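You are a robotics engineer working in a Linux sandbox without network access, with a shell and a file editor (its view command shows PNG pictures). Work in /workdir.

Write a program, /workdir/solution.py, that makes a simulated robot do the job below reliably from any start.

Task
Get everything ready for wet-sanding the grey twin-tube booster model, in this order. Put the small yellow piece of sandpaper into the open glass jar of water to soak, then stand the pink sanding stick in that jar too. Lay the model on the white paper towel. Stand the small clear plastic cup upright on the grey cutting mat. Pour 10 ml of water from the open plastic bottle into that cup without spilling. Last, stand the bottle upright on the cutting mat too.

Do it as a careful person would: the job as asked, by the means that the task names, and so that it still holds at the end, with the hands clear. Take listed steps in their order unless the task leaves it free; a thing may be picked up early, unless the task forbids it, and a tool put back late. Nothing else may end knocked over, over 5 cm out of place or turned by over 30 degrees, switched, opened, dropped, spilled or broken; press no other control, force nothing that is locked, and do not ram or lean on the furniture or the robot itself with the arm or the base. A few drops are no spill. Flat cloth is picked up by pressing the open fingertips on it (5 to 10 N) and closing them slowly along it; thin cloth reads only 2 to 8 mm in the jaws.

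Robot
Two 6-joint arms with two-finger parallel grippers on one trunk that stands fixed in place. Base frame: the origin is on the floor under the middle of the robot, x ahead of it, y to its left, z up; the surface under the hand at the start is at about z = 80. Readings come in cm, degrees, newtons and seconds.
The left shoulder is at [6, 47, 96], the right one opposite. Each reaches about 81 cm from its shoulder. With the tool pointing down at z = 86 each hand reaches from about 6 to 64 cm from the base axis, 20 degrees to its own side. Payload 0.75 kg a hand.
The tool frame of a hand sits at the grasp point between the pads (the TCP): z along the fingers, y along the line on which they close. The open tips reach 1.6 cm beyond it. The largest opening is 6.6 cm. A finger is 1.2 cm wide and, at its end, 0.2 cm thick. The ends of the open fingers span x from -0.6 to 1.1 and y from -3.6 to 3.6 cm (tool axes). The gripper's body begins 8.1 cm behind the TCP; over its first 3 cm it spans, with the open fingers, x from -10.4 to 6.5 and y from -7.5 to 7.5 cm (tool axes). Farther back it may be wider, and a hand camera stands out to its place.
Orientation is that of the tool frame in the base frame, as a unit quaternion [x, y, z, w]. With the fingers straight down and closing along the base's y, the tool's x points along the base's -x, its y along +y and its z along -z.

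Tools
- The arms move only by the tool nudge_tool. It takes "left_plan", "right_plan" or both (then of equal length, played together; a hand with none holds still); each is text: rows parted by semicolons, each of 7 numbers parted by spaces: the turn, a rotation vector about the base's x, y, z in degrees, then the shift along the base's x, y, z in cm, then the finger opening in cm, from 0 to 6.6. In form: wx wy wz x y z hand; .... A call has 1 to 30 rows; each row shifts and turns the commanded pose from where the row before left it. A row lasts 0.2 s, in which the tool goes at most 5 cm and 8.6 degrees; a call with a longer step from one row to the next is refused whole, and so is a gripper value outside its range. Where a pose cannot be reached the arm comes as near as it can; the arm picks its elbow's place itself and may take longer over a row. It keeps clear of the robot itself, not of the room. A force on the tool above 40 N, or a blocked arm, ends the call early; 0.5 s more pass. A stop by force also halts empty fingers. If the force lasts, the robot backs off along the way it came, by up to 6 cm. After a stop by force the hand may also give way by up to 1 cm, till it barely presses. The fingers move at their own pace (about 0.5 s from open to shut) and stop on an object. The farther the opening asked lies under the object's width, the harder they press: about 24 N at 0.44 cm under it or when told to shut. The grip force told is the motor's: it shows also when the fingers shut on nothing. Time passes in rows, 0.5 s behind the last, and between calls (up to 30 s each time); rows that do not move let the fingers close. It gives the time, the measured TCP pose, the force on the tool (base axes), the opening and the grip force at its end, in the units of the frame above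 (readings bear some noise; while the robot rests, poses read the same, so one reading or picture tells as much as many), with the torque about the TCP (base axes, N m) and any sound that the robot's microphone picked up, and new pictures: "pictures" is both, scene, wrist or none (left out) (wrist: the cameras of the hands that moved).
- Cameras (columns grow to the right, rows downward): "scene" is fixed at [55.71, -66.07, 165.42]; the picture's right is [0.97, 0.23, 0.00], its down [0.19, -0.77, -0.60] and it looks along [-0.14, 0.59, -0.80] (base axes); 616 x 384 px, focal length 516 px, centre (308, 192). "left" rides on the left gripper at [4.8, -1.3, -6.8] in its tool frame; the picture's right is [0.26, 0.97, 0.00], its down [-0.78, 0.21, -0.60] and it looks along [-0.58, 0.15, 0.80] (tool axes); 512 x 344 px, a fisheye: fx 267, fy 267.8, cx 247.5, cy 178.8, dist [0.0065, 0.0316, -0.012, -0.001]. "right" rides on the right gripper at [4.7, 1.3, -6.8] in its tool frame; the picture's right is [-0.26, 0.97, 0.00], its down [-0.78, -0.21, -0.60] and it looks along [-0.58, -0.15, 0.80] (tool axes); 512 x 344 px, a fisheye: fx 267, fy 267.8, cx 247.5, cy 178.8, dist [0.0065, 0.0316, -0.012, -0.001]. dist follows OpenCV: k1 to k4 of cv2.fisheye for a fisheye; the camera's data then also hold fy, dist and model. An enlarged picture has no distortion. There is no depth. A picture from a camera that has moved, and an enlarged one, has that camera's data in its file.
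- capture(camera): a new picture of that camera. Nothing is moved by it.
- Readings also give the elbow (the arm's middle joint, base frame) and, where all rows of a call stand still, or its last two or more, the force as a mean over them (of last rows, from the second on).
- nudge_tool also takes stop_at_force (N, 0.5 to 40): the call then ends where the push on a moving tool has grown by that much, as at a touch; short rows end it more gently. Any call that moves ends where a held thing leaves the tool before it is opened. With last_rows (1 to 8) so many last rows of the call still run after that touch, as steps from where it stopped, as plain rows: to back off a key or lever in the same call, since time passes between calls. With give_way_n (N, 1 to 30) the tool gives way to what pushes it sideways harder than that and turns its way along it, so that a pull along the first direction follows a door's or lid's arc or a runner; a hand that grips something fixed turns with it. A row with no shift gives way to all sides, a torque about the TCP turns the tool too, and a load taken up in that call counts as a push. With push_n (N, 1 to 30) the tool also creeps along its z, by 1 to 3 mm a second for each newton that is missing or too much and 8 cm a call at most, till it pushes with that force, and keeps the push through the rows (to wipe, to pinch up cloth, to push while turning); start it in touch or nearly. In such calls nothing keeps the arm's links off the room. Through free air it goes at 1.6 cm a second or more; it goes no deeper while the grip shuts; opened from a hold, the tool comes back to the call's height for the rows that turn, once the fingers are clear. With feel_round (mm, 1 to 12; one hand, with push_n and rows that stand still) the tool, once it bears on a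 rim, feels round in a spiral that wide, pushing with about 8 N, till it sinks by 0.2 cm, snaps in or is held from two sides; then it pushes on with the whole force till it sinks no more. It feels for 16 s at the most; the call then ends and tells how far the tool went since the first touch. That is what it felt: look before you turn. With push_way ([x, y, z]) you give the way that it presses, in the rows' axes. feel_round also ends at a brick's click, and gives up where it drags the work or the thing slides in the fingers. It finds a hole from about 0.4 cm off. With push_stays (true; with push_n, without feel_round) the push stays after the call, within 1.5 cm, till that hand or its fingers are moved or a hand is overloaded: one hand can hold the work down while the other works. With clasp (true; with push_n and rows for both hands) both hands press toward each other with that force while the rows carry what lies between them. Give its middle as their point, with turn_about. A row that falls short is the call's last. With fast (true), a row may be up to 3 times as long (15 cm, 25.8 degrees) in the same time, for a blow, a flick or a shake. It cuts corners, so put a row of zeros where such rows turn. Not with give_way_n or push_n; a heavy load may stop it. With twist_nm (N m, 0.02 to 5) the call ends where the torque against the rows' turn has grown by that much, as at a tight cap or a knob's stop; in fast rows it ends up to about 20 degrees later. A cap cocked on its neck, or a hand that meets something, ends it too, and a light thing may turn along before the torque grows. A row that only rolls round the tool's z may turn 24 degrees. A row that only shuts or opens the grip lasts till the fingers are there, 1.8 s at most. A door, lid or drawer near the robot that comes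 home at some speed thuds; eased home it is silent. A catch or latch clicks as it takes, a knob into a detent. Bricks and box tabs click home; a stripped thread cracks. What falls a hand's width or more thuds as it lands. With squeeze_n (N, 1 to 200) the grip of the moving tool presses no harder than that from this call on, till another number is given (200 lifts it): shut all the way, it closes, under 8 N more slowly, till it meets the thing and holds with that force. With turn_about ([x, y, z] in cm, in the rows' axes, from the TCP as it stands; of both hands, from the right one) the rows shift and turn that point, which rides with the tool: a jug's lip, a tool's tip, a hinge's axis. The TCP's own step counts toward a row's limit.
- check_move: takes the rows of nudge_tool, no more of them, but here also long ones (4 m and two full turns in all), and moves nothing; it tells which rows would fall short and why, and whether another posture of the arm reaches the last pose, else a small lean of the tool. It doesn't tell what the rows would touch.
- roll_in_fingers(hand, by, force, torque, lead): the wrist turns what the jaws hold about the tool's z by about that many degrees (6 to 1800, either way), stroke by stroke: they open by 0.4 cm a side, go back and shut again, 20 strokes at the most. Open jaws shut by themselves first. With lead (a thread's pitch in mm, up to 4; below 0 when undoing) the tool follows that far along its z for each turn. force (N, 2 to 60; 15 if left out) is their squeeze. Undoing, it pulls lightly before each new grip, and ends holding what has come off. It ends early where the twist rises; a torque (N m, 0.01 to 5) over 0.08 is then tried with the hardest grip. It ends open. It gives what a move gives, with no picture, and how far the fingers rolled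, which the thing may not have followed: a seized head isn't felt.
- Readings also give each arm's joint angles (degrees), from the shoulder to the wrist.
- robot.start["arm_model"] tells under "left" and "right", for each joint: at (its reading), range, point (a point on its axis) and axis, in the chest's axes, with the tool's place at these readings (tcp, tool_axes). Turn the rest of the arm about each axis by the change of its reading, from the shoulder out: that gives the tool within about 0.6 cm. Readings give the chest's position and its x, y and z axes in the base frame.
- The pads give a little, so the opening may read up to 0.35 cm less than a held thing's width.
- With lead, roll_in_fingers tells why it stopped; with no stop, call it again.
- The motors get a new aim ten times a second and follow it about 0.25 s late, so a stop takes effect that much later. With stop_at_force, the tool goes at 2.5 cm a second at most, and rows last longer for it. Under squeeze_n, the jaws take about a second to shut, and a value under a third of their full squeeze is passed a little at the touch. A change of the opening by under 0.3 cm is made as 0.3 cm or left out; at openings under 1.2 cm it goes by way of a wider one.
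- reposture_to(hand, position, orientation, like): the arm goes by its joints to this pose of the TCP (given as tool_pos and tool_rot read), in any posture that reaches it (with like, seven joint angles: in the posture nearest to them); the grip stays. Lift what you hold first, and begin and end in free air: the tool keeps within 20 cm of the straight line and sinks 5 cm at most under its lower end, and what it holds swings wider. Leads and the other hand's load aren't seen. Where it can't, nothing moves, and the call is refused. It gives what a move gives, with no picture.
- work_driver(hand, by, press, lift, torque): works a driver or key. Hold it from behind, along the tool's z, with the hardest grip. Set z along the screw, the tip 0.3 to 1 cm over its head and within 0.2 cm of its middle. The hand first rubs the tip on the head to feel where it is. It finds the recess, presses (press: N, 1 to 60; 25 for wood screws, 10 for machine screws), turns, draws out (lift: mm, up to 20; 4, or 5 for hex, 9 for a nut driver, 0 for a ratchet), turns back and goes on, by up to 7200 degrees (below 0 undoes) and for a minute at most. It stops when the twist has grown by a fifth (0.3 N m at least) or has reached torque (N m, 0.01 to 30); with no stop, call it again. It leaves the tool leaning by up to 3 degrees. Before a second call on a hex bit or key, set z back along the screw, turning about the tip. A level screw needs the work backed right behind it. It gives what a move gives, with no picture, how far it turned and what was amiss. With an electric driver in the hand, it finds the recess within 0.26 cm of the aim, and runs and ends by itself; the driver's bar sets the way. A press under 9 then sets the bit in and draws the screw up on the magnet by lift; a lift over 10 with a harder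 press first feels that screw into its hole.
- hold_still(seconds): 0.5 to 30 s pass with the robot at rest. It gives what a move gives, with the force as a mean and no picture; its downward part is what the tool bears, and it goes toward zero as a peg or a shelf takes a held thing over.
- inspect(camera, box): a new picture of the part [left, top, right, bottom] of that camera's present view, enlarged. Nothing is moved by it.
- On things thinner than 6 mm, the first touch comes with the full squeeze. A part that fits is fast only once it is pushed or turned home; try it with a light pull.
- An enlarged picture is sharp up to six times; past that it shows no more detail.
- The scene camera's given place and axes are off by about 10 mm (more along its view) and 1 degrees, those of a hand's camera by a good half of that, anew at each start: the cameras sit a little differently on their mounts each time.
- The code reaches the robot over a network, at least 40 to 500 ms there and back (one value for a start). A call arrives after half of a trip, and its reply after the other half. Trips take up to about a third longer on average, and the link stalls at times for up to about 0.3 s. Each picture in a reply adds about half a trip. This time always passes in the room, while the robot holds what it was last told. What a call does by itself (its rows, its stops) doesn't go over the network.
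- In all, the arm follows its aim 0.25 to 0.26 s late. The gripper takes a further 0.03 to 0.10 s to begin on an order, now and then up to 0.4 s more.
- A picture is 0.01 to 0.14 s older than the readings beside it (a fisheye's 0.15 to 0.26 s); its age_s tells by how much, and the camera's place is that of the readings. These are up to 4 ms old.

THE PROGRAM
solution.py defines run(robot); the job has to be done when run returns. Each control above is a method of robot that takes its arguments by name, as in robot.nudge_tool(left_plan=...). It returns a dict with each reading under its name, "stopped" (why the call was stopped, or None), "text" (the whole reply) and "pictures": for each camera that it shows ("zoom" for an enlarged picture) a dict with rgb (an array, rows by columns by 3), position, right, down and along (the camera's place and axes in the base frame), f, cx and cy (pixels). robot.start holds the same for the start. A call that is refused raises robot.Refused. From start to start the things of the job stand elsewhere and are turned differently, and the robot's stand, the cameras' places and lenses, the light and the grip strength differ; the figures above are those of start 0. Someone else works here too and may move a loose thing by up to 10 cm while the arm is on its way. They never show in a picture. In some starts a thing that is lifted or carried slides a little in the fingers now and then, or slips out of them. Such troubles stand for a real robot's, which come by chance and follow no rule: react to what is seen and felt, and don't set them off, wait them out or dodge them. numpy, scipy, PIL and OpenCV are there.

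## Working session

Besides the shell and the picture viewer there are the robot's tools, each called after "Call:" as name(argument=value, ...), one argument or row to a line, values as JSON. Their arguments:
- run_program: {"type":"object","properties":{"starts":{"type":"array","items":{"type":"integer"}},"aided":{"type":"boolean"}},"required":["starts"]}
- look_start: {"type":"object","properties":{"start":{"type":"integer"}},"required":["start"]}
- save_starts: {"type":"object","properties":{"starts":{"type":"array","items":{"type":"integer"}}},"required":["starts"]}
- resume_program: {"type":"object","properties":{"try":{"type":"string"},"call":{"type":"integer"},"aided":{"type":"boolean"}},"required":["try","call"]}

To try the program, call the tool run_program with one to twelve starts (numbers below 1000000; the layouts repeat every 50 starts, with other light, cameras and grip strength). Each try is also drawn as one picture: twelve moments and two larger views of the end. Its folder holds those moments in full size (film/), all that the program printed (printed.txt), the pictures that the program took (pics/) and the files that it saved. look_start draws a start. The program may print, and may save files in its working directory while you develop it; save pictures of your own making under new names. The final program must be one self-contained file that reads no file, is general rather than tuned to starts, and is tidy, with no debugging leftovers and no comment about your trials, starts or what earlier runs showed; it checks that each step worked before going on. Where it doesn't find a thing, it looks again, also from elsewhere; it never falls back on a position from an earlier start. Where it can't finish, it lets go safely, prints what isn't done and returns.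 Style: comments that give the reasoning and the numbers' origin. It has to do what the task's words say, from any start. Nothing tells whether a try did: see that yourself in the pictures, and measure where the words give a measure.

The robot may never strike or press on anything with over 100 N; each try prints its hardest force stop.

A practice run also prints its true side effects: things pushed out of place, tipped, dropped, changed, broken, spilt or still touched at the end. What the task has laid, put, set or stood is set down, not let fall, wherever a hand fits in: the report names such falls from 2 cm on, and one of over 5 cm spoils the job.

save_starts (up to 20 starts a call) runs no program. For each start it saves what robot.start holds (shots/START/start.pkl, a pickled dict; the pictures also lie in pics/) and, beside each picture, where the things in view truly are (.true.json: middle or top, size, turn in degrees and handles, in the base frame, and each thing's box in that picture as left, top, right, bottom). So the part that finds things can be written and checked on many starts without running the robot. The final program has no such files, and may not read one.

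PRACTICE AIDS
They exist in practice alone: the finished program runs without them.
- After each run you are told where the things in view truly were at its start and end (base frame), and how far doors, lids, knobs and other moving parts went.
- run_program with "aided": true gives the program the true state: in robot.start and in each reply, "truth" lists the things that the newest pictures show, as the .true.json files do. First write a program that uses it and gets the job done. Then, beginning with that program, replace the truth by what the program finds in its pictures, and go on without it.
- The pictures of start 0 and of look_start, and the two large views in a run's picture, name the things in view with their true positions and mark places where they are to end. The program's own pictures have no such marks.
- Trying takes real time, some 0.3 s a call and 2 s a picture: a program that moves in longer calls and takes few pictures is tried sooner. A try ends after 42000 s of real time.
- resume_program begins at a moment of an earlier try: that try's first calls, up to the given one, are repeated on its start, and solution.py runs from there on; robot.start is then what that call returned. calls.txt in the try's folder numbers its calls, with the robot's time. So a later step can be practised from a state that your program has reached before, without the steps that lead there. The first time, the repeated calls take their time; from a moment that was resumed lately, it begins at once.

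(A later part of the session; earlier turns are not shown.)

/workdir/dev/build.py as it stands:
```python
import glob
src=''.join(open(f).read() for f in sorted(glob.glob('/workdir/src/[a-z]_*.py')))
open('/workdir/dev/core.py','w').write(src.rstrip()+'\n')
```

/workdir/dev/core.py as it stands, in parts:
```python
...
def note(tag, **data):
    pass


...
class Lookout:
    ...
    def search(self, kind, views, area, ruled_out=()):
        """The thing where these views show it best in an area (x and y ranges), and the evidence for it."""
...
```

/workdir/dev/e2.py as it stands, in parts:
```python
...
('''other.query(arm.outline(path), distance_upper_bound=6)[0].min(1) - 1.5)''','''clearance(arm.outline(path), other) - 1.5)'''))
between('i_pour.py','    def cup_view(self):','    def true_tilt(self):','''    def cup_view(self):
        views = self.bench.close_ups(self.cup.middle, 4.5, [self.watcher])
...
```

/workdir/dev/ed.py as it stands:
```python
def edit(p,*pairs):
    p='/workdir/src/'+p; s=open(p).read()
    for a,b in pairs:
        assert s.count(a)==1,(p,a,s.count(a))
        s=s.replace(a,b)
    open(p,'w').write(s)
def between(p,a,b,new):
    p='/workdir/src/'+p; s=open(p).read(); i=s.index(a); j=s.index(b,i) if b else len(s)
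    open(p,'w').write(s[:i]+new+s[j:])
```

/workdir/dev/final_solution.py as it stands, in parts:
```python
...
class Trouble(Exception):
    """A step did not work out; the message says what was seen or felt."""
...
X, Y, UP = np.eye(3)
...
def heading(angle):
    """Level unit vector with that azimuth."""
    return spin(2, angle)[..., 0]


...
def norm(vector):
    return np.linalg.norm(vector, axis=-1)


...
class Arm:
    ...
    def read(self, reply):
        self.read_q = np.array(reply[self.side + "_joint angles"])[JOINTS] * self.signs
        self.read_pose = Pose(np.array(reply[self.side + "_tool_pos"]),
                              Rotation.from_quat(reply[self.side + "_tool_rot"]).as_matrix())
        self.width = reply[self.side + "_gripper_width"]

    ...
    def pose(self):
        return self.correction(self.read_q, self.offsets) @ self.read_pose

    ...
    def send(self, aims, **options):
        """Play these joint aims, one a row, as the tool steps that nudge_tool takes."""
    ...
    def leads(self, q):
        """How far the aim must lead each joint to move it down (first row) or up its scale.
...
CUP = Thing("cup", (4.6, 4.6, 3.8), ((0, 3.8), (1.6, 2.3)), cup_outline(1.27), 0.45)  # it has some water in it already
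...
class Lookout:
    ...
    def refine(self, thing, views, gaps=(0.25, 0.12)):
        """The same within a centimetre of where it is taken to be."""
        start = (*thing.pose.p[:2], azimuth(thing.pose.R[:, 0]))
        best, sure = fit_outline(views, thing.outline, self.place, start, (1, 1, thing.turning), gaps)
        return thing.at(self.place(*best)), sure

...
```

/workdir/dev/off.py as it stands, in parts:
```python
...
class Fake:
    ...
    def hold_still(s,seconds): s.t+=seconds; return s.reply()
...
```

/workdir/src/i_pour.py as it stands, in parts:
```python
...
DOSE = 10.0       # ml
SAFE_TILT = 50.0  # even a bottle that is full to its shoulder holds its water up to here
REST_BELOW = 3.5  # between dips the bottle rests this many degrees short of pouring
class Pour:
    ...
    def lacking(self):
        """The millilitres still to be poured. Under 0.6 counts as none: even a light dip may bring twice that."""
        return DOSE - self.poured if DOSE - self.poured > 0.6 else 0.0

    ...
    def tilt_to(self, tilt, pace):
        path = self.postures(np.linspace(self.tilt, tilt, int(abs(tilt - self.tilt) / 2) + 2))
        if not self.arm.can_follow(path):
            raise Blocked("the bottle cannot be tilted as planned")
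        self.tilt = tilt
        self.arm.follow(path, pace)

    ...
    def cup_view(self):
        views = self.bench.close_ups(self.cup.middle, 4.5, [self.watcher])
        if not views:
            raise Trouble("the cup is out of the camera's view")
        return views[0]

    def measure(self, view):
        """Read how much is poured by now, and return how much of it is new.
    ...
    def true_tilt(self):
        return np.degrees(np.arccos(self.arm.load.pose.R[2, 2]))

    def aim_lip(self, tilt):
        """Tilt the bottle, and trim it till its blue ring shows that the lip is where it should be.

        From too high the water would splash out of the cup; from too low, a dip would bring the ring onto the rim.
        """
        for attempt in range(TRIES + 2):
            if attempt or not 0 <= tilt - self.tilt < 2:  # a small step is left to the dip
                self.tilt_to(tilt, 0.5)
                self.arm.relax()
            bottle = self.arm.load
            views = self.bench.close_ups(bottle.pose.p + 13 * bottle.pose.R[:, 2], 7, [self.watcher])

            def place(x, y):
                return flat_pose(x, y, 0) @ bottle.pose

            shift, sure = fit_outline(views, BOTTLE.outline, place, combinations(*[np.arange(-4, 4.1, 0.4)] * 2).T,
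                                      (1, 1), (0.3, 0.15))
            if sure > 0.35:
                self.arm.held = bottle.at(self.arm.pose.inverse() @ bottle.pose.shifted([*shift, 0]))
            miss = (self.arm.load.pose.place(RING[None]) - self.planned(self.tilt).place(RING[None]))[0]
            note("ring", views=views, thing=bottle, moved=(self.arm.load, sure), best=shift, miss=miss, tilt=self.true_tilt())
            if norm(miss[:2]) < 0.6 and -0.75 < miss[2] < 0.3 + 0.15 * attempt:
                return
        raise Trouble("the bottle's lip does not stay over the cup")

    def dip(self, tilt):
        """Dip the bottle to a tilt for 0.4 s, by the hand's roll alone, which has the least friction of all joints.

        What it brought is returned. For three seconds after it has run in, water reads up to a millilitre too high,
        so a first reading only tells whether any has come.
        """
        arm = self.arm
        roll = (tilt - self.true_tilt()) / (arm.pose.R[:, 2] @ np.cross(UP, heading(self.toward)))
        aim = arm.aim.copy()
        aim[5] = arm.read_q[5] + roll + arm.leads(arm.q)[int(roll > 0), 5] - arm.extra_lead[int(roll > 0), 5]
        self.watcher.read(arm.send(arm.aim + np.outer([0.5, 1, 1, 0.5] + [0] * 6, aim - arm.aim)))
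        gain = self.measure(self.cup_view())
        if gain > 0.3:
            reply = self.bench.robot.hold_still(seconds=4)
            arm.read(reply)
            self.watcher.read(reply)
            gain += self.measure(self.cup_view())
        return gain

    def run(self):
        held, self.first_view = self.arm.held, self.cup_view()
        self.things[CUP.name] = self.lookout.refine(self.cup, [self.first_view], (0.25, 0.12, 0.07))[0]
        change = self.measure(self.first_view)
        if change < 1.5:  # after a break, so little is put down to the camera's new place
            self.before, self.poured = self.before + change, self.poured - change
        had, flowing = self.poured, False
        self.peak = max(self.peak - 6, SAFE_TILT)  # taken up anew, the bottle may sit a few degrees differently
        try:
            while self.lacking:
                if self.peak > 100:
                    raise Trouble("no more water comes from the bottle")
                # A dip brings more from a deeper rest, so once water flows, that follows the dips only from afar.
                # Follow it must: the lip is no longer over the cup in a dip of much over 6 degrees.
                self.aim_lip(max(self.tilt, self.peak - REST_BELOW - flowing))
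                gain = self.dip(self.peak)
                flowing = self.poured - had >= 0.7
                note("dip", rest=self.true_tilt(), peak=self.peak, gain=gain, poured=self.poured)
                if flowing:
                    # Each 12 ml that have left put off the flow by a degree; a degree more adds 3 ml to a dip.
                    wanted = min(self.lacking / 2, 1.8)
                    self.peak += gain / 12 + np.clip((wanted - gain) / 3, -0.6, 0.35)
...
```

View /workdir/dev/m.png

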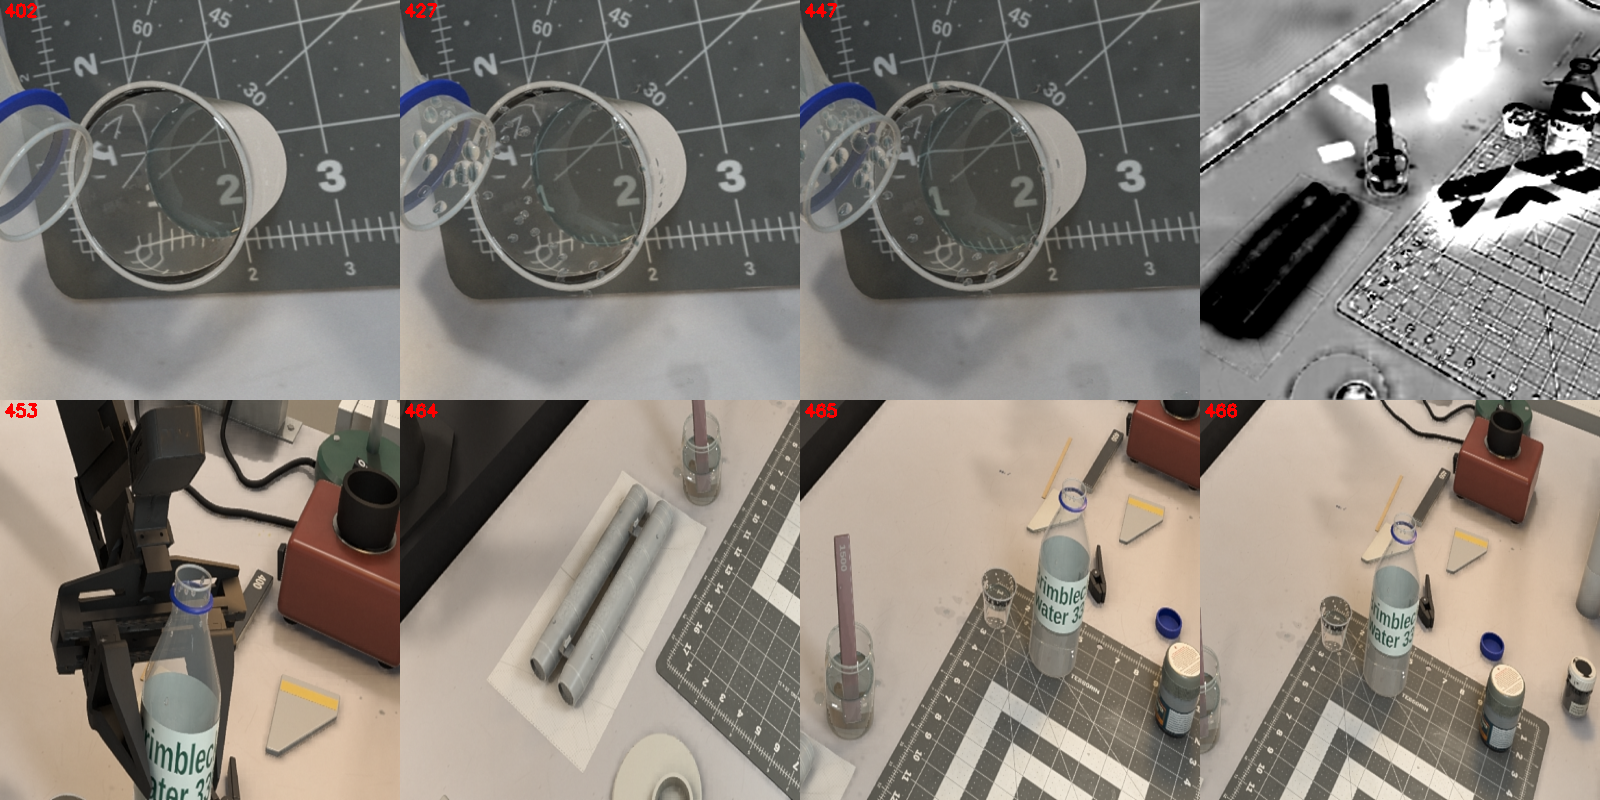

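```bash
cd /workdir/dev; python3 - <<'E'
import re,glob,numpy as np
P=[]
for f in sorted(glob.glob('/workdir/runs/06[568]_*/log.txt')):
    c=[];prev=None
    for l in open(f):
        m=re.search(r'# level.*content=([\d.]+)',l)
        if m: c.append(float(m[1]))
        if '# dip' in l:
            if prev is not None and len(c)==2: P.append((c[0]-prev,c[0]-c[1]))
            prev=c[-1]; c=[]
P=np.array(sorted(P)); print(len(P),' '.join('%.1f:%.1f'%tuple(p) for p in P))
e=P[:,1]-np.clip(.6*P[:,0],0,1); print(e.mean().round(2),e.std().round(2),e.min().round(2),e.max().round(2))
E
```

```text
81 0.3:-0.1 0.4:0.0 0.4:-0.0 0.9:0.0 1.2:0.8 1.2:1.0 1.3:0.9 1.4:1.0 1.5:0.9 1.5:0.9 1.5:0.9 1.5:1.2 1.5:1.0 1.5:0.7 1.6:1.1 1.6:0.9 1.6:1.1 1.7:1.0 1.7:0.9 1.7:1.1 1.7:1.0 1.7:1.0 1.8:0.9 1.8:0.8 1.9:1.0 1.9:1.0 1.9:0.8 1.9:0.8 1.9:1.0 2.0:1.2 2.0:0.9 2.0:0.9 2.0:0.9 2.1:1.1 2.1:0.9 2.1:0.8 2.2:0.8 2.2:1.0 2.2:0.9 2.3:1.0 2.3:0.8 2.4:1.1 2.4:1.0 2.4:0.9 2.5:0.8 2.5:1.0 2.6:1.0 2.6:0.9 2.7:1.1 2.7:0.9 2.7:0.9 2.7:0.9 2.7:0.9 2.8:1.1 2.8:1.2 2.8:0.8 2.8:1.0 2.9:1.1 2.9:1.0 2.9:0.9 3.0:0.9 3.0:1.1 3.0:1.1 3.0:0.8 3.1:1.1 3.1:1.0 3.2:1.2 3.3:0.9 3.3:1.0 3.4:0.9 3.5:0.8 3.5:1.2 3.6:0.9 3.6:1.0 3.6:1.0 3.7:1.2 4.1:1.0 4.2:0.9 4.5:1.1 5.5:1.0 6.9:1.2
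-0.02 0.14 -0.54 0.32
```

```bash
cd /workdir/dev; export OMP_NUM_THREADS=1; python3 - <<'E'
from ed import edit
edit('i_pour.py',
('''Under 0.6 counts as none: even a light dip may bring twice that."""
        return DOSE - self.poured if DOSE - self.poured > 0.6 else 0.0''','''Under 1.2 counts as none: a dip after a pause may bring twice that."""
        return DOSE - self.poured if DOSE - self.poured > 1.2 else 0.0'''))
p='/workdir/src/i_pour.py'; s=open(p).read()
s=s[:s.index('    def dip(self, tilt):')]+'''    def dip(self, tilt):
        """Dip the bottle to a tilt for 0.4 s, by the hand's roll alone, which has the least friction of all joints.

        What it brought is returned, as read a second later. Water that has just run in reads a millilitre too high.
        """
        arm = self.arm
        roll = (tilt - self.true_tilt()) / (arm.pose.R[:, 2] @ np.cross(UP, heading(self.toward)))
        aim = arm.aim.copy()
        aim[5] = arm.read_q[5] + roll + arm.leads(arm.q)[int(roll > 0), 5] - arm.extra_lead[int(roll > 0), 5]
        self.watcher.read(arm.send(arm.aim + np.outer([0.5, 1, 1, 0.5] + [0] * 6, aim - arm.aim)))
        gain = self.measure(self.cup_view())
        swell = np.clip(0.6 * gain, 0, 1)
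        self.poured -= swell
        return gain - swell

    def dose(self):
        """Dip in an even rhythm till under 0.8 ml are lacking, which is half of what a dip tends to bring."""
        had, flowing = self.poured, False
        while DOSE - self.poured > 0.8:
            if self.peak > 100:
                raise Trouble("no more water comes from the bottle")
            # A dip brings more from a deeper rest, so once water flows, that follows the dips only from afar.
            # Follow it must: the lip is no longer over the cup in a dip of much over 6 degrees.
            self.aim_lip(max(self.tilt, self.peak - REST_BELOW - flowing))
            gain = self.dip(self.peak)
            left, flowing = DOSE - self.poured, self.poured - had >= 0.6
            note("dip", rest=self.true_tilt(), peak=self.peak, gain=gain, poured=self.poured)
            if flowing:
                # Each 12 ml that have left put off the flow by a degree; a degree more adds 3 ml to a dip.
                wanted = np.clip(left / 2, 0.5, 1.8)
                self.peak += gain / 12 + np.clip((wanted - gain) / 3, -0.6, 0.35)
            else:
                # The fill is unknown, so feel for it, in strides that lower the lip by 0.13 cm against the
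                # middle of the water's surface. The first dip that pours then brings about 5 ml at the most.
                # A gain too small to be sure of may be the first drops, so it is followed by half a stride.
                stride = np.interp(self.peak, (60, 75, 87), (2.2, 1.3, 1.0))
                self.peak += stride * np.clip(left / 8, 0.3, 0.5 if gain > 0.14 else 1)

    def run(self):
        held, self.first_view = self.arm.held, self.cup_view()
        self.things[CUP.name] = self.lookout.refine(self.cup, [self.first_view], (0.25, 0.12, 0.07))[0]
        change = self.measure(self.first_view)
        if change < 1.5:  # after a break, so little is put down to the camera's new place
            self.before, self.poured = self.before + change, self.poured - change
        self.peak = max(self.peak - 6, SAFE_TILT)  # taken up anew, the bottle may sit a few degrees differently
        try:
            while self.lacking:
                self.dose()
                self.watcher.read(self.bench.robot.hold_still(seconds=3))  # the dose is checked on calm water
                self.measure(self.cup_view())
        finally:
            self.tilt_to(0, 0.8)
            self.arm.held = held
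        print(f"poured {self.poured:.1f} ml")


'''
s=s.replace('''            if norm(miss[:2]) < 0.6 and -0.75 < miss[2] < 0.3 + 0.15 * attempt:
''','''            if norm(miss[:2]) < 0.6 and -0.75 < miss[2] < 0.3 + 0.15 * attempt:  # friction may leave it a bit high
''')
open(p,'w').write(s)
E
python3 build.py; python3 final.py; python3 -m pyflakes final_solution.py 2>&1 | head; python3 -c "import final_solution"; awk 'length>120' final_solution.py; diff old/solution_063.py final_solution.py | grep -c '^[<>]'; grep -c "note(" final_solution.py; cp final_solution.py old/solution_069.py; cp final_solution.py ../solution.py
```

```text
2201 lines; long: []
python3.13: No module named pyflakes
117
0
```

Call:
run_program(
  starts=[6046,6041,6033,6004],
)

```text
start 6046: the program ran to its end; ended at 559 s after 378 calls; force stops 0; side effects: none; picture: runs/070_start6046/film.png
truly, at the start (base frame, cm): curled sandpaper middle [33.5, -16.5, 80.2], its own corners [[33.5, -13.6, 80.0], [30.8, -17.6, 80.0], [33.6, -19.4, 80.0], [36.2, -15.4, 80.0]], 100% lying open; rinse jar middle [44.1, -18.4, 83.7], turned -118.0 degrees; fine sanding stick middle [30.0, -5.3, 80.4], turned -12.0 degrees; twin booster model middle [60.3, -10.3, 81.8], turned -126.0 degrees; paper towel middle [41.0, -37.0, 80.0], its own corners [[32.4, -23.5, 80.3], [34.1, -51.4, 80.1], [49.6, -50.5, 80.0], [47.9, -22.6, 80.3]], 100% lying open; water cup middle [40.8, 2.0, 81.9], turned 137.0 degrees; cutting mat top [67.5, -9.0, 80.2], turned -90.0 degrees; water bottle middle [39.5, 19.3, 88.1], turned -41.0 degrees; cutting mat middle [67.2, -14.9, 80.1], turned -90.0 degrees; unpainted model wing middle [55.0, 22.5, 80.2], turned -95.0 degrees; display base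 middle [58.0, -47.5, 81.0], turned -90.0 degrees; black clamp handle middle [62.5, 15.5, 80.7], turned to -0.0 degrees (shut 0.0, open 40.0); stirring stick middle [51.5, 32.0, 80.1], turned -87.0 degrees
truly, at the end (base frame, cm): curled sandpaper middle [44.0, -18.0, 81.5], its own corners [[42.9, -20.1, 83.0], [46.4, -17.3, 81.6], [45.4, -16.4, 80.4], [41.7, -19.1, 80.5]], 56% lying open; rinse jar middle [44.1, -18.4, 83.7], turned -118.0 degrees; fine sanding stick middle [45.1, -19.7, 87.4], turned 127.0 degrees; twin booster model middle [41.2, -36.9, 81.7], turned -86.0 degrees; paper towel middle [41.1, -37.0, 80.0], its own corners [[32.6, -23.5, 80.4], [34.1, -51.4, 80.1], [49.6, -50.5, 80.0], [48.0, -22.6, 80.3]], 100% lying open; water cup middle [53.8, 2.8, 82.1], turned 95.0 degrees; cutting mat top [67.5, -9.0, 80.2], turned -90.0 degrees; water bottle middle [62.2, 2.8, 88.3], turned 11.0 degrees
truly, parts that move: black clamp handle turns from 0 (shut) to 40 (open) degrees: -0 at the start, -0 to -0 on the way, -0 at the end; shaker switch turns from -13 (shut) to 13 (open) degrees: -13 at the start, -13 to -13 on the way, -13 at the end; booth fan switch turns from -13 (shut) to 13 (open) degrees: -13 at the start, -13 to -13 on the way, -13 at the end
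done: sandpaper into the jar
done: sanding stick into the jar
done: model onto the towel
done: cup onto the mat
poured 9.9 ml
done: 10 ml into the cup, bottle onto the mat

start 6041: the program ran to its end; ended at 487 s after 383 calls; force stops 0; side effects: none; picture: runs/070_start6041/film.png
truly, at the start (base frame, cm): curled sandpaper middle [33.5, -21.5, 80.2], its own corners [[33.5, -18.6, 80.0], [30.8, -22.6, 80.0], [33.6, -24.4, 80.0], [36.2, -20.4, 80.0]], 100% lying open; rinse jar middle [45.4, -19.8, 83.7], turned 147.0 degrees; fine sanding stick middle [26.2, -13.3, 80.4], turned 96.0 degrees; twin booster model middle [60.3, -15.3, 81.8], turned -126.0 degrees; paper towel middle [41.0, -42.0, 80.0], its own corners [[32.4, -28.5, 80.3], [34.1, -56.4, 80.1], [49.6, -55.5, 80.0], [47.9, -27.6, 80.3]], 100% lying open; water cup middle [37.1, -4.3, 81.9], turned 165.0 degrees; cutting mat top [67.5, -14.0, 80.2], turned -90.0 degrees; water bottle middle [45.2, 11.4, 88.1], turned -61.0 degrees; unpainted model wing middle [55.0, 17.5, 80.2], turned -95.0 degrees; stirring stick middle [51.5, 27.0, 80.1], turned -87.0 degrees; black clamp handle middle [62.5, 10.5, 80.7], turned to -0.0 degrees (shut 0.0, open 40.0); spring clamp middle [63.7, 11.7, 80.6], turned -52.0 degrees
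truly, at the end (base frame, cm): curled sandpaper middle [45.3, -19.4, 81.0], its own corners [[43.5, -21.4, 80.4], [47.9, -19.9, 80.7], [47.3, -17.9, 81.1], [43.1, -18.5, 80.6]], 95% lying open; rinse jar middle [45.4, -19.8, 83.7], turned 147.0 degrees; fine sanding stick middle [46.4, -21.5, 87.8], turned 118.0 degrees; twin booster model middle [40.6, -41.8, 81.7], turned -88.0 degrees; paper towel middle [40.8, -42.0, 80.0], its own corners [[32.4, -28.4, 80.4], [33.7, -56.4, 80.1], [49.2, -55.6, 80.0], [47.9, -27.7, 80.3]], 100% lying open; water cup middle [53.9, -10.4, 82.1], turned -156.0 degrees; cutting mat top [67.5, -14.0, 80.2], turned -90.0 degrees; water bottle middle [56.0, -2.3, 88.3], turned -85.0 degrees; paint shaker plug middle [35.0, 60.3, 88.0], turned 0.0 degrees
truly, parts that move: black clamp handle turns from 0 (shut) to 40 (open) degrees: -0 at the start, -0 to -0 on the way, -0 at the end; shaker switch turns from -13 (shut) to 13 (open) degrees: -13 at the start, -13 to -13 on the way, -13 at the end; booth fan switch turns from -13 (shut) to 13 (open) degrees: -13 at the start, -13 to -13 on the way, -13 at the end; shaker jar holder turns from -50 (shut) to 50 (open) degrees: 0 at the start, 0 to 0 on the way, 0 at the end
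done: sandpaper into the jar
done: sanding stick into the jar
done: model onto the towel
done: cup onto the mat
poured 9.8 ml
done: 10 ml into the cup, bottle onto the mat

start 6033: the program ran to its end; ended at 548 s after 387 calls; force stops 0; side effects: none; picture: runs/070_start6033/film.png
truly, at the start (base frame, cm): curled sandpaper middle [33.5, -16.5, 80.2], its own corners [[33.5, -13.6, 80.0], [30.8, -17.6, 80.0], [33.6, -19.4, 80.0], [36.2, -15.4, 80.0]], 100% lying open; rinse jar middle [28.2, -6.2, 83.7], turned -73.0 degrees; fine sanding stick middle [27.5, 1.3, 80.4], turned -12.0 degrees; twin booster model middle [60.3, -10.3, 81.8], turned -126.0 degrees; paper towel middle [41.0, -37.0, 80.0], its own corners [[32.4, -23.5, 80.3], [34.1, -51.4, 80.1], [49.6, -50.5, 80.0], [47.9, -22.6, 80.3]], 100% lying open; water cup middle [44.2, -0.9, 81.9], turned -45.0 degrees; cutting mat top [67.5, -9.0, 80.2], turned -90.0 degrees; water bottle middle [38.6, 24.1, 88.1], turned 28.0 degrees; unpainted model wing middle [55.0, 22.5, 80.2], turned -95.0 degrees; cutting mat middle [67.2, -14.9, 80.1], turned -90.0 degrees; display base middle [58.0, -47.5, 81.0], turned -90.0 degrees; stirring stick middle [51.5, 32.0, 80.1], turned -87.0 degrees; black clamp handle middle [62.5, 15.5, 80.7], turned to -0.0 degrees (shut 0.0, open 40.0)
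truly, at the end (base frame, cm): curled sandpaper middle [28.1, -6.1, 81.4], its own corners [[25.9, -7.6, 82.3], [30.5, -6.8, 81.8], [30.2, -5.2, 80.4], [25.7, -5.5, 80.4]], 62% lying open; rinse jar middle [28.2, -6.2, 83.7], turned -73.0 degrees; fine sanding stick middle [27.9, -7.7, 87.0], turned 80.0 degrees; twin booster model middle [41.3, -36.4, 81.7], turned -86.0 degrees; paper towel middle [41.2, -37.0, 80.0], its own corners [[32.4, -23.7, 80.4], [34.5, -51.5, 80.1], [49.9, -50.4, 80.0], [47.9, -22.5, 80.3]], 100% lying open; water cup middle [54.0, 2.9, 82.1], turned -57.0 degrees; cutting mat top [67.5, -9.0, 80.2], turned -90.0 degrees; water bottle middle [62.0, 2.9, 88.3], turned 81.0 degrees
truly, parts that move: black clamp handle turns from 0 (shut) to 40 (open) degrees: -0 at the start, -0 to -0 on the way, -0 at the end; shaker switch turns from -13 (shut) to 13 (open) degrees: -13 at the start, -13 to -13 on the way, -13 at the end; booth fan switch turns from -13 (shut) to 13 (open) degrees: -13 at the start, -13 to -13 on the way, -13 at the end; booth light switch turns from -13 (shut) to 13 (open) degrees: -13 at the start, -13 to -13 on the way, -13 at the end
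done: sandpaper into the jar
done: sanding stick into the jar
done: model onto the towel
done: cup onto the mat
poured 9.3 ml
done: 10 ml into the cup, bottle onto the mat

start 6004: the program ran to its end; ended at 602 s after 376 calls; force stops 0; side effects: none; picture: runs/070_start6004/film.png
truly, at the start (base frame, cm): curled sandpaper middle [33.5, -21.5, 80.2], its own corners [[33.5, -18.6, 80.0], [30.8, -22.6, 80.0], [33.6, -24.4, 80.0], [36.2, -20.4, 80.0]], 100% lying open; rinse jar middle [45.2, -13.5, 83.7], turned 122.0 degrees; fine sanding stick middle [31.6, 1.5, 80.4], turned -96.0 degrees; twin booster model middle [60.3, -15.3, 81.8], turned -126.0 degrees; paper towel middle [41.0, -42.0, 80.0], its own corners [[32.4, -28.5, 80.3], [34.1, -56.4, 80.1], [49.6, -55.5, 80.0], [47.9, -27.6, 80.3]], 100% lying open; water cup middle [43.3, 0.7, 81.9], turned -147.0 degrees; cutting mat top [67.5, -14.0, 80.2], turned -90.0 degrees; water bottle middle [43.8, 12.4, 88.1], turned 161.0 degrees; unpainted model wing middle [55.0, 17.5, 80.2], turned -95.0 degrees; stirring stick middle [51.5, 27.0, 80.1], turned -87.0 degrees; black clamp handle middle [62.5, 10.5, 80.7], turned to -0.0 degrees (shut 0.0, open 40.0); spring clamp middle [63.7, 11.7, 80.6], turned -52.0 degrees; cutting mat middle [67.2, -19.9, 80.1], turned -90.0 degrees
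truly, at the end (base frame, cm): curled sandpaper middle [45.2, -13.8, 81.6], its own corners [[43.1, -15.0, 82.9], [47.6, -14.6, 81.7], [47.2, -13.1, 80.4], [42.8, -13.1, 80.5]], 56% lying open; rinse jar middle [45.2, -13.5, 83.7], turned 122.0 degrees; fine sanding stick middle [44.6, -14.8, 87.0], turned -116.0 degrees; twin booster model middle [41.3, -42.0, 81.7], turned -88.0 degrees; paper towel middle [40.9, -42.0, 80.0], its own corners [[32.4, -28.5, 80.4], [33.9, -56.4, 80.1], [49.2, -55.6, 80.0], [47.9, -27.7, 80.3]], 100% lying open; water cup middle [55.6, -7.1, 82.1], turned 174.0 degrees; cutting mat top [67.5, -14.0, 80.2], turned -90.0 degrees; water bottle middle [58.6, 0.1, 88.3], turned -147.0 degrees; paint shaker plug middle [35.0, 60.3, 88.0], turned 0.0 degrees
truly, parts that move: black clamp handle turns from 0 (shut) to 40 (open) degrees: -0 at the start, -0 to -0 on the way, -0 at the end; shaker switch turns from -13 (shut) to 13 (open) degrees: -13 at the start, -13 to -13 on the way, -13 at the end; booth fan switch turns from -13 (shut) to 13 (open) degrees: -13 at the start, -13 to -13 on the way, -13 at the end
done: sandpaper into the jar
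done: sanding stick into the jar
done: model onto the towel
done: cup onto the mat
poured 10.0 ml
done: 10 ml into the cup, bottle onto the mat
```

```bash
ls /workdir/runs | tail -n 4
```

```text
070_start6004
070_start6033
070_start6041
070_start6046
```

```bash
cd /workdir; md5sum solution.py dev/old/solution_069.py runs/070_start6004/solution.py
```

```text
4213120c2b40ead5e068993456e82d01  solution.py
4213120c2b40ead5e068993456e82d01  dev/old/solution_069.py
4213120c2b40ead5e068993456e82d01  runs/070_start6004/solution.py
```

Call:
run_program(
  starts=[6001,6008,6014,6016,6023,6029,6036,6043],
)

```text
start 6001: the program ran to its end; ended at 655 s after 379 calls; force stops 0; side effects: none; picture: runs/071_start6001/film.png
truly, at the start (base frame, cm): curled sandpaper middle [33.5, -21.5, 80.2], its own corners [[33.5, -18.6, 80.0], [30.8, -22.6, 80.0], [33.6, -24.4, 80.0], [36.2, -20.4, 80.0]], 100% lying open; rinse jar middle [44.6, -23.8, 83.7], turned -1.0 degrees; fine sanding stick middle [27.1, 0.3, 80.4], turned -149.0 degrees; twin booster model middle [60.3, -15.4, 81.8], turned -126.0 degrees; paper towel middle [41.0, -42.0, 80.0], its own corners [[32.4, -28.6, 80.3], [34.1, -56.4, 80.1], [49.6, -55.5, 80.0], [47.9, -27.6, 80.3]], 100% lying open; water cup middle [39.1, -4.8, 81.9], turned -44.0 degrees; cutting mat top [67.5, -14.0, 80.2], turned -90.0 degrees; water bottle middle [34.8, 11.2, 88.1], turned -74.0 degrees; unpainted model wing middle [55.0, 17.5, 80.2], turned -95.0 degrees; stirring stick middle [51.5, 27.0, 80.1], turned -87.0 degrees; black clamp handle middle [62.5, 10.5, 80.7], turned to -0.0 degrees (shut 0.0, open 40.0); cutting mat middle [67.2, -19.9, 80.1], turned -90.0 degrees; spring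 clamp middle [63.7, 11.7, 80.6], turned -52.0 degrees
truly, at the end (base frame, cm): curled sandpaper middle [44.5, -23.7, 81.7], its own corners [[42.3, -24.7, 83.2], [46.8, -24.7, 81.7], [46.5, -23.4, 80.4], [42.3, -22.5, 80.8]], 55% lying open; rinse jar middle [44.6, -23.8, 83.7], turned -1.0 degrees; fine sanding stick middle [45.0, -25.3, 87.1], turned -73.0 degrees; twin booster model middle [41.2, -41.6, 81.7], turned -87.0 degrees; paper towel middle [41.0, -42.0, 80.0], its own corners [[32.4, -28.6, 80.4], [34.1, -56.4, 80.1], [49.6, -55.5, 80.0], [47.9, -27.6, 80.3]], 100% lying open; water cup middle [54.0, -12.1, 82.1], turned -11.0 degrees; cutting mat top [67.5, -14.0, 80.2], turned -90.0 degrees; water bottle middle [57.2, -21.2, 88.3], turned -78.0 degrees; paint shaker plug middle [35.0, 60.3, 88.0], turned 0.0 degrees
truly, parts that move: black clamp handle turns from 0 (shut) to 40 (open) degrees: -0 at the start, -0 to -0 on the way, -0 at the end; shaker switch turns from -13 (shut) to 13 (open) degrees: -13 at the start, -13 to -13 on the way, -13 at the end; booth fan switch turns from -13 (shut) to 13 (open) degrees: -13 at the start, -13 to -13 on the way, -13 at the end
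done: sandpaper into the jar
done: sanding stick into the jar
done: model onto the towel
done: cup onto the mat
poured 10.9 ml
done: 10 ml into the cup, bottle onto the mat

start 6008: the program ran to its end; ended at 559 s after 393 calls; force stops 0; side effects: none; picture: runs/071_start6008/film.png
truly, at the start (base frame, cm): curled sandpaper middle [33.5, -16.5, 80.2], its own corners [[33.5, -13.6, 80.0], [30.8, -17.6, 80.0], [33.6, -19.4, 80.0], [36.2, -15.4, 80.0]], 100% lying open; rinse jar middle [44.8, -13.3, 83.7], turned 166.0 degrees; fine sanding stick middle [30.0, 8.1, 80.4], turned -3.0 degrees; twin booster model middle [60.3, -10.3, 81.8], turned -126.0 degrees; paper towel middle [41.0, -37.0, 80.0], its own corners [[32.4, -23.5, 80.3], [34.1, -51.4, 80.1], [49.6, -50.5, 80.0], [47.9, -22.6, 80.3]], 100% lying open; water cup middle [35.9, -1.0, 81.9], turned 145.0 degrees; cutting mat top [67.5, -9.0, 80.2], turned -90.0 degrees; water bottle middle [45.1, 12.8, 88.1], turned -149.0 degrees; unpainted model wing middle [55.0, 22.5, 80.2], turned -95.0 degrees; stirring stick middle [51.5, 32.0, 80.1], turned -87.0 degrees; black clamp handle middle [62.5, 15.5, 80.7], turned to -0.0 degrees (shut 0.0, open 40.0); spring clamp middle [63.7, 16.7, 80.6], turned -52.0 degrees
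truly, at the end (base frame, cm): rinse jar middle [44.8, -13.3, 83.7], turned 166.0 degrees; fine sanding stick middle [44.2, -11.8, 87.2], turned -69.0 degrees; twin booster model middle [41.2, -37.0, 81.7], turned -86.0 degrees; paper towel middle [41.1, -37.0, 80.0], its own corners [[32.4, -23.6, 80.4], [34.4, -51.5, 80.1], [49.7, -50.4, 80.0], [47.8, -22.6, 80.3]], 100% lying open; water cup middle [55.6, -8.3, 82.1], turned -156.0 degrees; cutting mat top [67.5, -9.0, 80.2], turned -90.0 degrees; water bottle middle [55.7, -16.2, 88.3], turned -170.0 degrees
truly, parts that move: black clamp handle turns from 0 (shut) to 40 (open) degrees: -0 at the start, -0 to -0 on the way, -0 at the end; shaker switch turns from -13 (shut) to 13 (open) degrees: -13 at the start, -13 to -13 on the way, -13 at the end
done: sandpaper into the jar
done: sanding stick into the jar
done: model onto the towel
done: cup onto the mat
poured 9.5 ml
the bottle has moved in the fingers
done: 10 ml into the cup, bottle onto the mat

start 6014: the program ran to its end; ended at 499 s after 381 calls; force stops 0; side effects: none; picture: runs/071_start6014/film.png
truly, at the start (base frame, cm): curled sandpaper middle [33.5, -16.5, 80.2], its own corners [[33.5, -13.6, 80.0], [30.8, -17.6, 80.0], [33.6, -19.4, 80.0], [36.2, -15.4, 80.0]], 100% lying open; rinse jar middle [38.0, -6.2, 83.7], turned 121.0 degrees; fine sanding stick middle [25.6, 7.7, 80.4], turned 140.0 degrees; twin booster model middle [60.3, -10.4, 81.8], turned -126.0 degrees; paper towel middle [41.0, -37.0, 80.0], its own corners [[32.4, -23.6, 80.3], [34.1, -51.4, 80.1], [49.6, -50.5, 80.0], [47.9, -22.6, 80.3]], 100% lying open; water cup middle [46.9, 7.5, 81.9], turned -63.0 degrees; cutting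 mat top [67.5, -9.0, 80.2], turned -90.0 degrees; water bottle middle [45.6, 15.8, 88.1], turned -88.0 degrees; unpainted model wing middle [55.0, 22.5, 80.2], turned -95.0 degrees; stirring stick middle [51.5, 32.0, 80.1], turned -87.0 degrees; black clamp handle middle [62.5, 15.5, 80.7], turned to -0.0 degrees (shut 0.0, open 40.0); spring clamp middle [63.7, 16.7, 80.6], turned -52.0 degrees; coarse sanding stick middle [57.5, 37.0, 80.4], turned -93.0 degrees; shaker switch middle [59.8, 41.6, 83.2], turned to -13.0 degrees (shut -13.0, open 13.0)
truly, at the end (base frame, cm): curled sandpaper middle [38.2, -6.3, 81.3], its own corners [[36.4, -8.3, 81.7], [40.7, -6.6, 81.2], [40.2, -5.1, 80.6], [35.6, -5.8, 80.4]], 70% lying open; rinse jar middle [38.0, -6.2, 83.7], turned 121.0 degrees; fine sanding stick middle [39.3, -7.1, 87.1], turned 142.0 degrees; twin booster model middle [40.9, -36.6, 81.7], turned -86.0 degrees; paper towel middle [41.0, -37.0, 80.0], its own corners [[32.4, -23.6, 80.4], [34.1, -51.4, 80.1], [49.6, -50.5, 80.0], [47.9, -22.6, 80.3]], 100% lying open; water cup middle [55.6, 3.0, 82.1], turned -38.0 degrees; cutting mat top [67.5, -9.0, 80.2], turned -90.0 degrees; water bottle middle [63.7, 2.8, 88.3], turned -55.0 degrees
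truly, parts that move: black clamp handle turns from 0 (shut) to 40 (open) degrees: -0 at the start, -0 to -0 on the way, -0 at the end; shaker switch turns from -13 (shut) to 13 (open) degrees: -13 at the start, -13 to -13 on the way, -13 at the end; booth fan switch turns from -13 (shut) to 13 (open) degrees: -13 at the start, -13 to -13 on the way, -13 at the end; booth light switch turns from -13 (shut) to 13 (open) degrees: -13 at the start, -13 to -13 on the way, -13 at the end; shaker jar holder turns from -50 (shut) to 50 (open) degrees: 0 at the start, 0 to 0 on the way, 0 at the end
done: sandpaper into the jar
done: sanding stick into the jar
done: model onto the towel
done: cup onto the mat
poured 9.1 ml
done: 10 ml into the cup, bottle onto the mat

start 6016: the program ran to its end; ended at 650 s after 373 calls; force stops 0; side effects: none; picture: runs/071_start6016/film.png
truly, at the start (base frame, cm): curled sandpaper middle [33.5, -16.5, 80.2], its own corners [[33.5, -13.6, 80.0], [30.8, -17.6, 80.0], [33.6, -19.4, 80.0], [36.2, -15.4, 80.0]], 100% lying open; rinse jar middle [42.1, -7.0, 83.7], turned -31.0 degrees; fine sanding stick middle [25.0, -6.5, 80.4], turned 140.0 degrees; twin booster model middle [60.3, -10.4, 81.8], turned -126.0 degrees; paper towel middle [41.0, -37.0, 80.0], its own corners [[32.4, -23.6, 80.3], [34.1, -51.4, 80.1], [49.6, -50.5, 80.0], [47.9, -22.6, 80.3]], 100% lying open; water cup middle [46.9, 12.3, 81.9], turned 171.0 degrees; cutting mat top [67.5, -9.0, 80.2], turned -90.0 degrees; water bottle middle [38.9, 17.7, 88.1], turned 63.0 degrees; unpainted model wing middle [55.0, 22.5, 80.2], turned -95.0 degrees; cutting mat middle [67.2, -14.9, 80.1], turned -90.0 degrees
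truly, at the end (base frame, cm): curled sandpaper middle [42.1, -6.5, 81.1], its own corners [[39.8, -5.6, 82.3], [44.5, -5.9, 81.8], [44.4, -7.3, 80.6], [39.8, -7.8, 80.4]], 64% lying open; rinse jar middle [42.1, -7.0, 83.7], turned -30.0 degrees; fine sanding stick middle [41.4, -5.7, 86.9], turned -61.0 degrees; twin booster model middle [41.3, -36.4, 81.7], turned -86.0 degrees; paper towel middle [41.2, -37.0, 80.0], its own corners [[32.4, -23.7, 80.4], [34.4, -51.5, 80.1], [49.9, -50.4, 80.0], [47.9, -22.6, 80.3]], 100% lying open; water cup middle [55.8, 2.8, 82.1], turned -140.0 degrees; cutting mat top [67.5, -9.0, 80.2], turned -90.0 degrees; water bottle middle [62.9, 3.4, 88.3], turned 118.0 degrees
truly, parts that move: black clamp handle turns from 0 (shut) to 40 (open) degrees: -0 at the start, -0 to -0 on the way, -0 at the end; shaker jar holder turns from -50 (shut) to 50 (open) degrees: 0 at the start, 0 to 0 on the way, 0 at the end; shaker switch turns from -13 (shut) to 13 (open) degrees: -13 at the start, -13 to -13 on the way, -13 at the end
done: sandpaper into the jar
done: sanding stick into the jar
done: model onto the towel
done: cup onto the mat
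poured 12.9 ml
done: 10 ml into the cup, bottle onto the mat

start 6023: the program ran to its end; ended at 523 s after 380 calls; force stops 0; side effects: none; picture: runs/071_start6023/film.png
truly, at the start (base frame, cm): curled sandpaper middle [33.5, -21.5, 80.2], its own corners [[33.5, -18.6, 80.0], [30.8, -22.6, 80.0], [33.6, -24.4, 80.0], [36.2, -20.4, 80.0]], 100% lying open; rinse jar middle [35.3, -10.3, 83.7], turned 89.0 degrees; fine sanding stick middle [27.3, -7.2, 80.4], turned -77.0 degrees; twin booster model middle [60.3, -15.3, 81.8], turned -126.0 degrees; paper towel middle [41.0, -42.0, 80.0], its own corners [[32.4, -28.5, 80.3], [34.1, -56.4, 80.1], [49.6, -55.5, 80.0], [47.9, -27.6, 80.3]], 100% lying open; water cup middle [38.5, -2.6, 81.9], turned 78.0 degrees; cutting mat top [67.5, -14.0, 80.2], turned -90.0 degrees; water bottle middle [27.2, 10.4, 88.1], turned 91.0 degrees; unpainted model wing middle [55.0, 17.5, 80.2], turned -95.0 degrees; stirring stick middle [51.5, 27.0, 80.1], turned -87.0 degrees; black clamp handle middle [62.5, 10.5, 80.7], turned to -0.0 degrees (shut 0.0, open 40.0); spring clamp middle [63.7, 11.7, 80.6], turned -52.0 degrees
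truly, at the end (base frame, cm): curled sandpaper middle [35.4, -10.1, 80.9], its own corners [[33.8, -12.5, 80.7], [37.9, -10.1, 80.4], [37.3, -8.6, 80.5], [32.7, -9.6, 80.4]], 85% lying open; rinse jar middle [35.3, -10.3, 83.7], turned 89.0 degrees; fine sanding stick middle [35.0, -12.4, 87.9], turned 81.0 degrees; twin booster model middle [41.3, -42.3, 81.7], turned -86.0 degrees; paper towel middle [41.0, -42.0, 80.0], its own corners [[32.4, -28.5, 80.3], [34.1, -56.4, 80.1], [49.6, -55.5, 80.0], [47.9, -27.6, 80.3]], 100% lying open; water cup middle [53.9, -10.3, 82.1], turned 56.0 degrees; cutting mat top [67.5, -14.0, 80.2], turned -90.0 degrees; water bottle middle [55.7, -18.2, 88.3], turned 41.0 degrees; paint shaker plug middle [35.0, 60.3, 88.0], turned 0.0 degrees
truly, parts that move: black clamp handle turns from 0 (shut) to 40 (open) degrees: -0 at the start, -0 to -0 on the way, -0 at the end; shaker jar holder turns from -50 (shut) to 50 (open) degrees: 0 at the start, 0 to 0 on the way, 0 at the end; shaker switch turns from -13 (shut) to 13 (open) degrees: -13 at the start, -13 to -13 on the way, -13 at the end; booth fan switch turns from -13 (shut) to 13 (open) degrees: -13 at the start, -13 to -13 on the way, -13 at the end
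done: sandpaper into the jar
done: sanding stick into the jar
done: model onto the towel
done: cup onto the mat
poured 10.3 ml
done: 10 ml into the cup, bottle onto the mat

start 6029: the program ran to its end; ended at 566 s after 386 calls; force stops 0; side effects: none; picture: runs/071_start6029/film.png
truly, at the start (base frame, cm): curled sandpaper middle [38.5, -21.5, 80.2], its own corners [[38.5, -18.6, 80.0], [35.8, -22.6, 80.0], [38.6, -24.4, 80.0], [41.2, -20.4, 80.0]], 100% lying open; rinse jar middle [46.0, -23.5, 83.7], turned -160.0 degrees; fine sanding stick middle [34.4, -14.7, 80.4], turned 15.0 degrees; twin booster model middle [65.3, -15.3, 81.8], turned -126.0 degrees; paper towel middle [46.0, -42.0, 80.0], its own corners [[37.4, -28.5, 80.3], [39.1, -56.4, 80.1], [54.6, -55.5, 80.0], [52.9, -27.6, 80.3]], 100% lying open; water cup middle [44.1, -4.6, 81.9], turned -40.0 degrees; cutting mat top [72.5, -14.0, 80.2], turned -90.0 degrees; water bottle middle [41.9, 18.5, 88.1], turned 99.0 degrees; display base middle [63.0, -52.5, 81.0], turned -90.0 degrees; unpainted model wing middle [60.0, 17.5, 80.2], turned -95.0 degrees
truly, at the end (base frame, cm): rinse jar middle [46.0, -23.5, 83.7], turned -160.0 degrees; fine sanding stick middle [46.5, -24.9, 87.0], turned 108.0 degrees; twin booster model middle [46.5, -41.5, 81.7], turned -85.0 degrees; paper towel middle [46.2, -42.0, 80.0], its own corners [[37.5, -28.7, 80.4], [39.6, -56.5, 80.1], [55.0, -55.4, 80.0], [52.9, -27.5, 80.3]], 100% lying open; water cup middle [59.1, -7.0, 82.1], turned -3.0 degrees; cutting mat top [72.5, -14.0, 80.2], turned -90.0 degrees; water bottle middle [62.2, -0.6, 88.3], turned 49.0 degrees; paint shaker plug middle [40.0, 60.3, 88.0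], turned 0.0 degrees
truly, parts that move: black clamp handle turns from 0 (shut) to 40 (open) degrees: -0 at the start, -0 to -0 on the way, -0 at the end; shaker jar holder turns from -50 (shut) to 50 (open) degrees: 0 at the start, 0 to 0 on the way, 0 at the end; shaker switch turns from -13 (shut) to 13 (open) degrees: -13 at the start, -13 to -13 on the way, -13 at the end; booth fan switch turns from -13 (shut) to 13 (open) degrees: -13 at the start, -13 to -13 on the way, -13 at the end
done: sandpaper into the jar
done: sanding stick into the jar
done: model onto the towel
done: cup onto the mat
poured 10.9 ml
done: 10 ml into the cup, bottle onto the mat

start 6036: the program ran to its end; ended at 656 s after 388 calls; force stops 0; side effects: none; picture: runs/071_start6036/film.png
truly, at the start (base frame, cm): curled sandpaper middle [38.5, -21.5, 80.2], its own corners [[38.5, -18.6, 80.0], [35.8, -22.6, 80.0], [38.6, -24.4, 80.0], [41.2, -20.4, 80.0]], 100% lying open; rinse jar middle [42.3, -14.5, 83.7], turned 153.0 degrees; fine sanding stick middle [32.6, -11.7, 80.4], turned 99.0 degrees; twin booster model middle [65.3, -15.3, 81.8], turned -126.0 degrees; paper towel middle [46.0, -42.0, 80.0], its own corners [[37.4, -28.5, 80.3], [39.1, -56.4, 80.1], [54.6, -55.5, 80.0], [52.9, -27.6, 80.3]], 100% lying open; water cup middle [39.1, -4.1, 81.9], turned -112.0 degrees; cutting mat top [72.5, -14.0, 80.2], turned -90.0 degrees; water bottle middle [49.0, 17.4, 88.1], turned -107.0 degrees; unpainted model wing middle [60.0, 17.5, 80.2], turned -95.0 degrees; stirring stick middle [56.5, 27.0, 80.1], turned -87.0 degrees
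truly, at the end (base frame, cm): curled sandpaper middle [42.5, -14.5, 80.7], its own corners [[39.9, -15.5, 80.4], [44.6, -15.8, 80.4], [44.8, -14.2, 80.5], [40.7, -12.4, 80.4]], 87% lying open; rinse jar middle [42.3, -14.5, 83.7], turned 153.0 degrees; fine sanding stick middle [43.5, -16.2, 87.8], turned 123.0 degrees; twin booster model middle [46.4, -41.4, 81.7], turned -85.0 degrees; paper towel middle [46.2, -42.0, 80.0], its own corners [[37.6, -28.5, 80.4], [39.3, -56.4, 80.1], [54.8, -55.5, 80.0], [53.0, -27.6, 80.3]], 100% lying open; water cup middle [58.7, -6.7, 82.1], turned -76.0 degrees; cutting mat top [72.5, -14.0, 80.2], turned -90.0 degrees; water bottle middle [64.1, -0.4, 88.3], turned -155.0 degrees; paint shaker plug middle [40.0, 60.3, 88.0], turned 0.0 degrees
truly, parts that move: black clamp handle turns from 0 (shut) to 40 (open) degrees: -0 at the start, -0 to -0 on the way, -0 at the end; shaker jar holder turns from -50 (shut) to 50 (open) degrees: 0 at the start, 0 to 0 on the way, 0 at the end; shaker switch turns from -13 (shut) to 13 (open) degrees: -13 at the start, -13 to -13 on the way, -13 at the end; booth fan switch turns from -13 (shut) to 13 (open) degrees: -13 at the start, -13 to -13 on the way, -13 at the end; booth light switch turns from -13 (shut) to 13 (open) degrees: -13 at the start, -13 to -13 on the way, -13 at the end
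done: sandpaper into the jar
done: sanding stick into the jar
done: model onto the towel
done: cup onto the mat
poured 9.8 ml
the bottle has moved in the fingers
done: 10 ml into the cup, bottle onto the mat

start 6043: the program ran to its end; ended at 632 s after 413 calls; force stops 0; side effects: none; picture: runs/071_start6043/film.png
truly, at the start (base frame, cm): curled sandpaper middle [33.5, -21.5, 80.2], its own corners [[33.5, -18.6, 80.0], [30.8, -22.6, 80.0], [33.6, -24.4, 80.0], [36.2, -20.4, 80.0]], 100% lying open; rinse jar middle [43.6, -12.3, 83.7], turned 0.0 degrees; fine sanding stick middle [27.4, -13.3, 80.4], turned -172.0 degrees; twin booster model middle [60.3, -15.3, 81.8], turned -126.0 degrees; paper towel middle [41.0, -42.0, 80.0], its own corners [[32.4, -28.5, 80.3], [34.1, -56.4, 80.1], [49.6, -55.5, 80.0], [47.9, -27.6, 80.3]], 100% lying open; water cup middle [39.1, -4.2, 81.9], turned -168.0 degrees; cutting mat top [67.5, -14.0, 80.2], turned -90.0 degrees; water bottle middle [29.8, 16.3, 88.1], turned -89.0 degrees; unpainted model wing middle [55.0, 17.5, 80.2], turned -95.0 degrees; stirring stick middle [51.5, 27.0, 80.1], turned -87.0 degrees; black clamp handle middle [62.5, 10.5, 80.7], turned to -0.0 degrees (shut 0.0, open 40.0); spring clamp middle [63.7, 11.7, 80.6], turned -52.0 degrees
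truly, at the end (base frame, cm): curled sandpaper middle [43.6, -12.2, 80.9], its own corners [[41.9, -14.4, 80.4], [46.2, -12.5, 80.9], [45.4, -10.6, 81.3], [41.1, -11.3, 80.4]], 85% lying open; rinse jar middle [43.5, -12.3, 83.7], turned 0.0 degrees; fine sanding stick middle [45.0, -13.5, 87.8], turned -38.0 degrees; twin booster model middle [41.0, -41.8, 81.7], turned -88.0 degrees; paper towel middle [41.0, -42.1, 80.0], its own corners [[32.4, -28.6, 80.4], [34.0, -56.5, 80.1], [49.5, -55.6, 80.0], [47.9, -27.7, 80.3]], 100% lying open; water cup middle [55.2, -3.4, 82.1], turned -137.0 degrees; cutting mat top [67.5, -14.0, 80.2], turned -90.0 degrees; water bottle middle [63.2, -1.8, 88.3], turned -29.0 degrees
truly, parts that move: black clamp handle turns from 0 (shut) to 40 (open) degrees: -0 at the start, -0 to -0 on the way, -0 at the end; shaker switch turns from -13 (shut) to 13 (open) degrees: -13 at the start, -13 to -13 on the way, -13 at the end; booth fan switch turns from -13 (shut) to 13 (open) degrees: -13 at the start, -13 to -13 on the way, -13 at the end
done: sandpaper into the jar
done: sanding stick into the jar
done: model onto the towel
done: cup onto the mat
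trying again, as the bottle is not in the fingers, which read 4.40 cm
the bottle is 2.2 cm from where it was taken to be
poured 11.1 ml
done: 10 ml into the cup, bottle onto the mat
```

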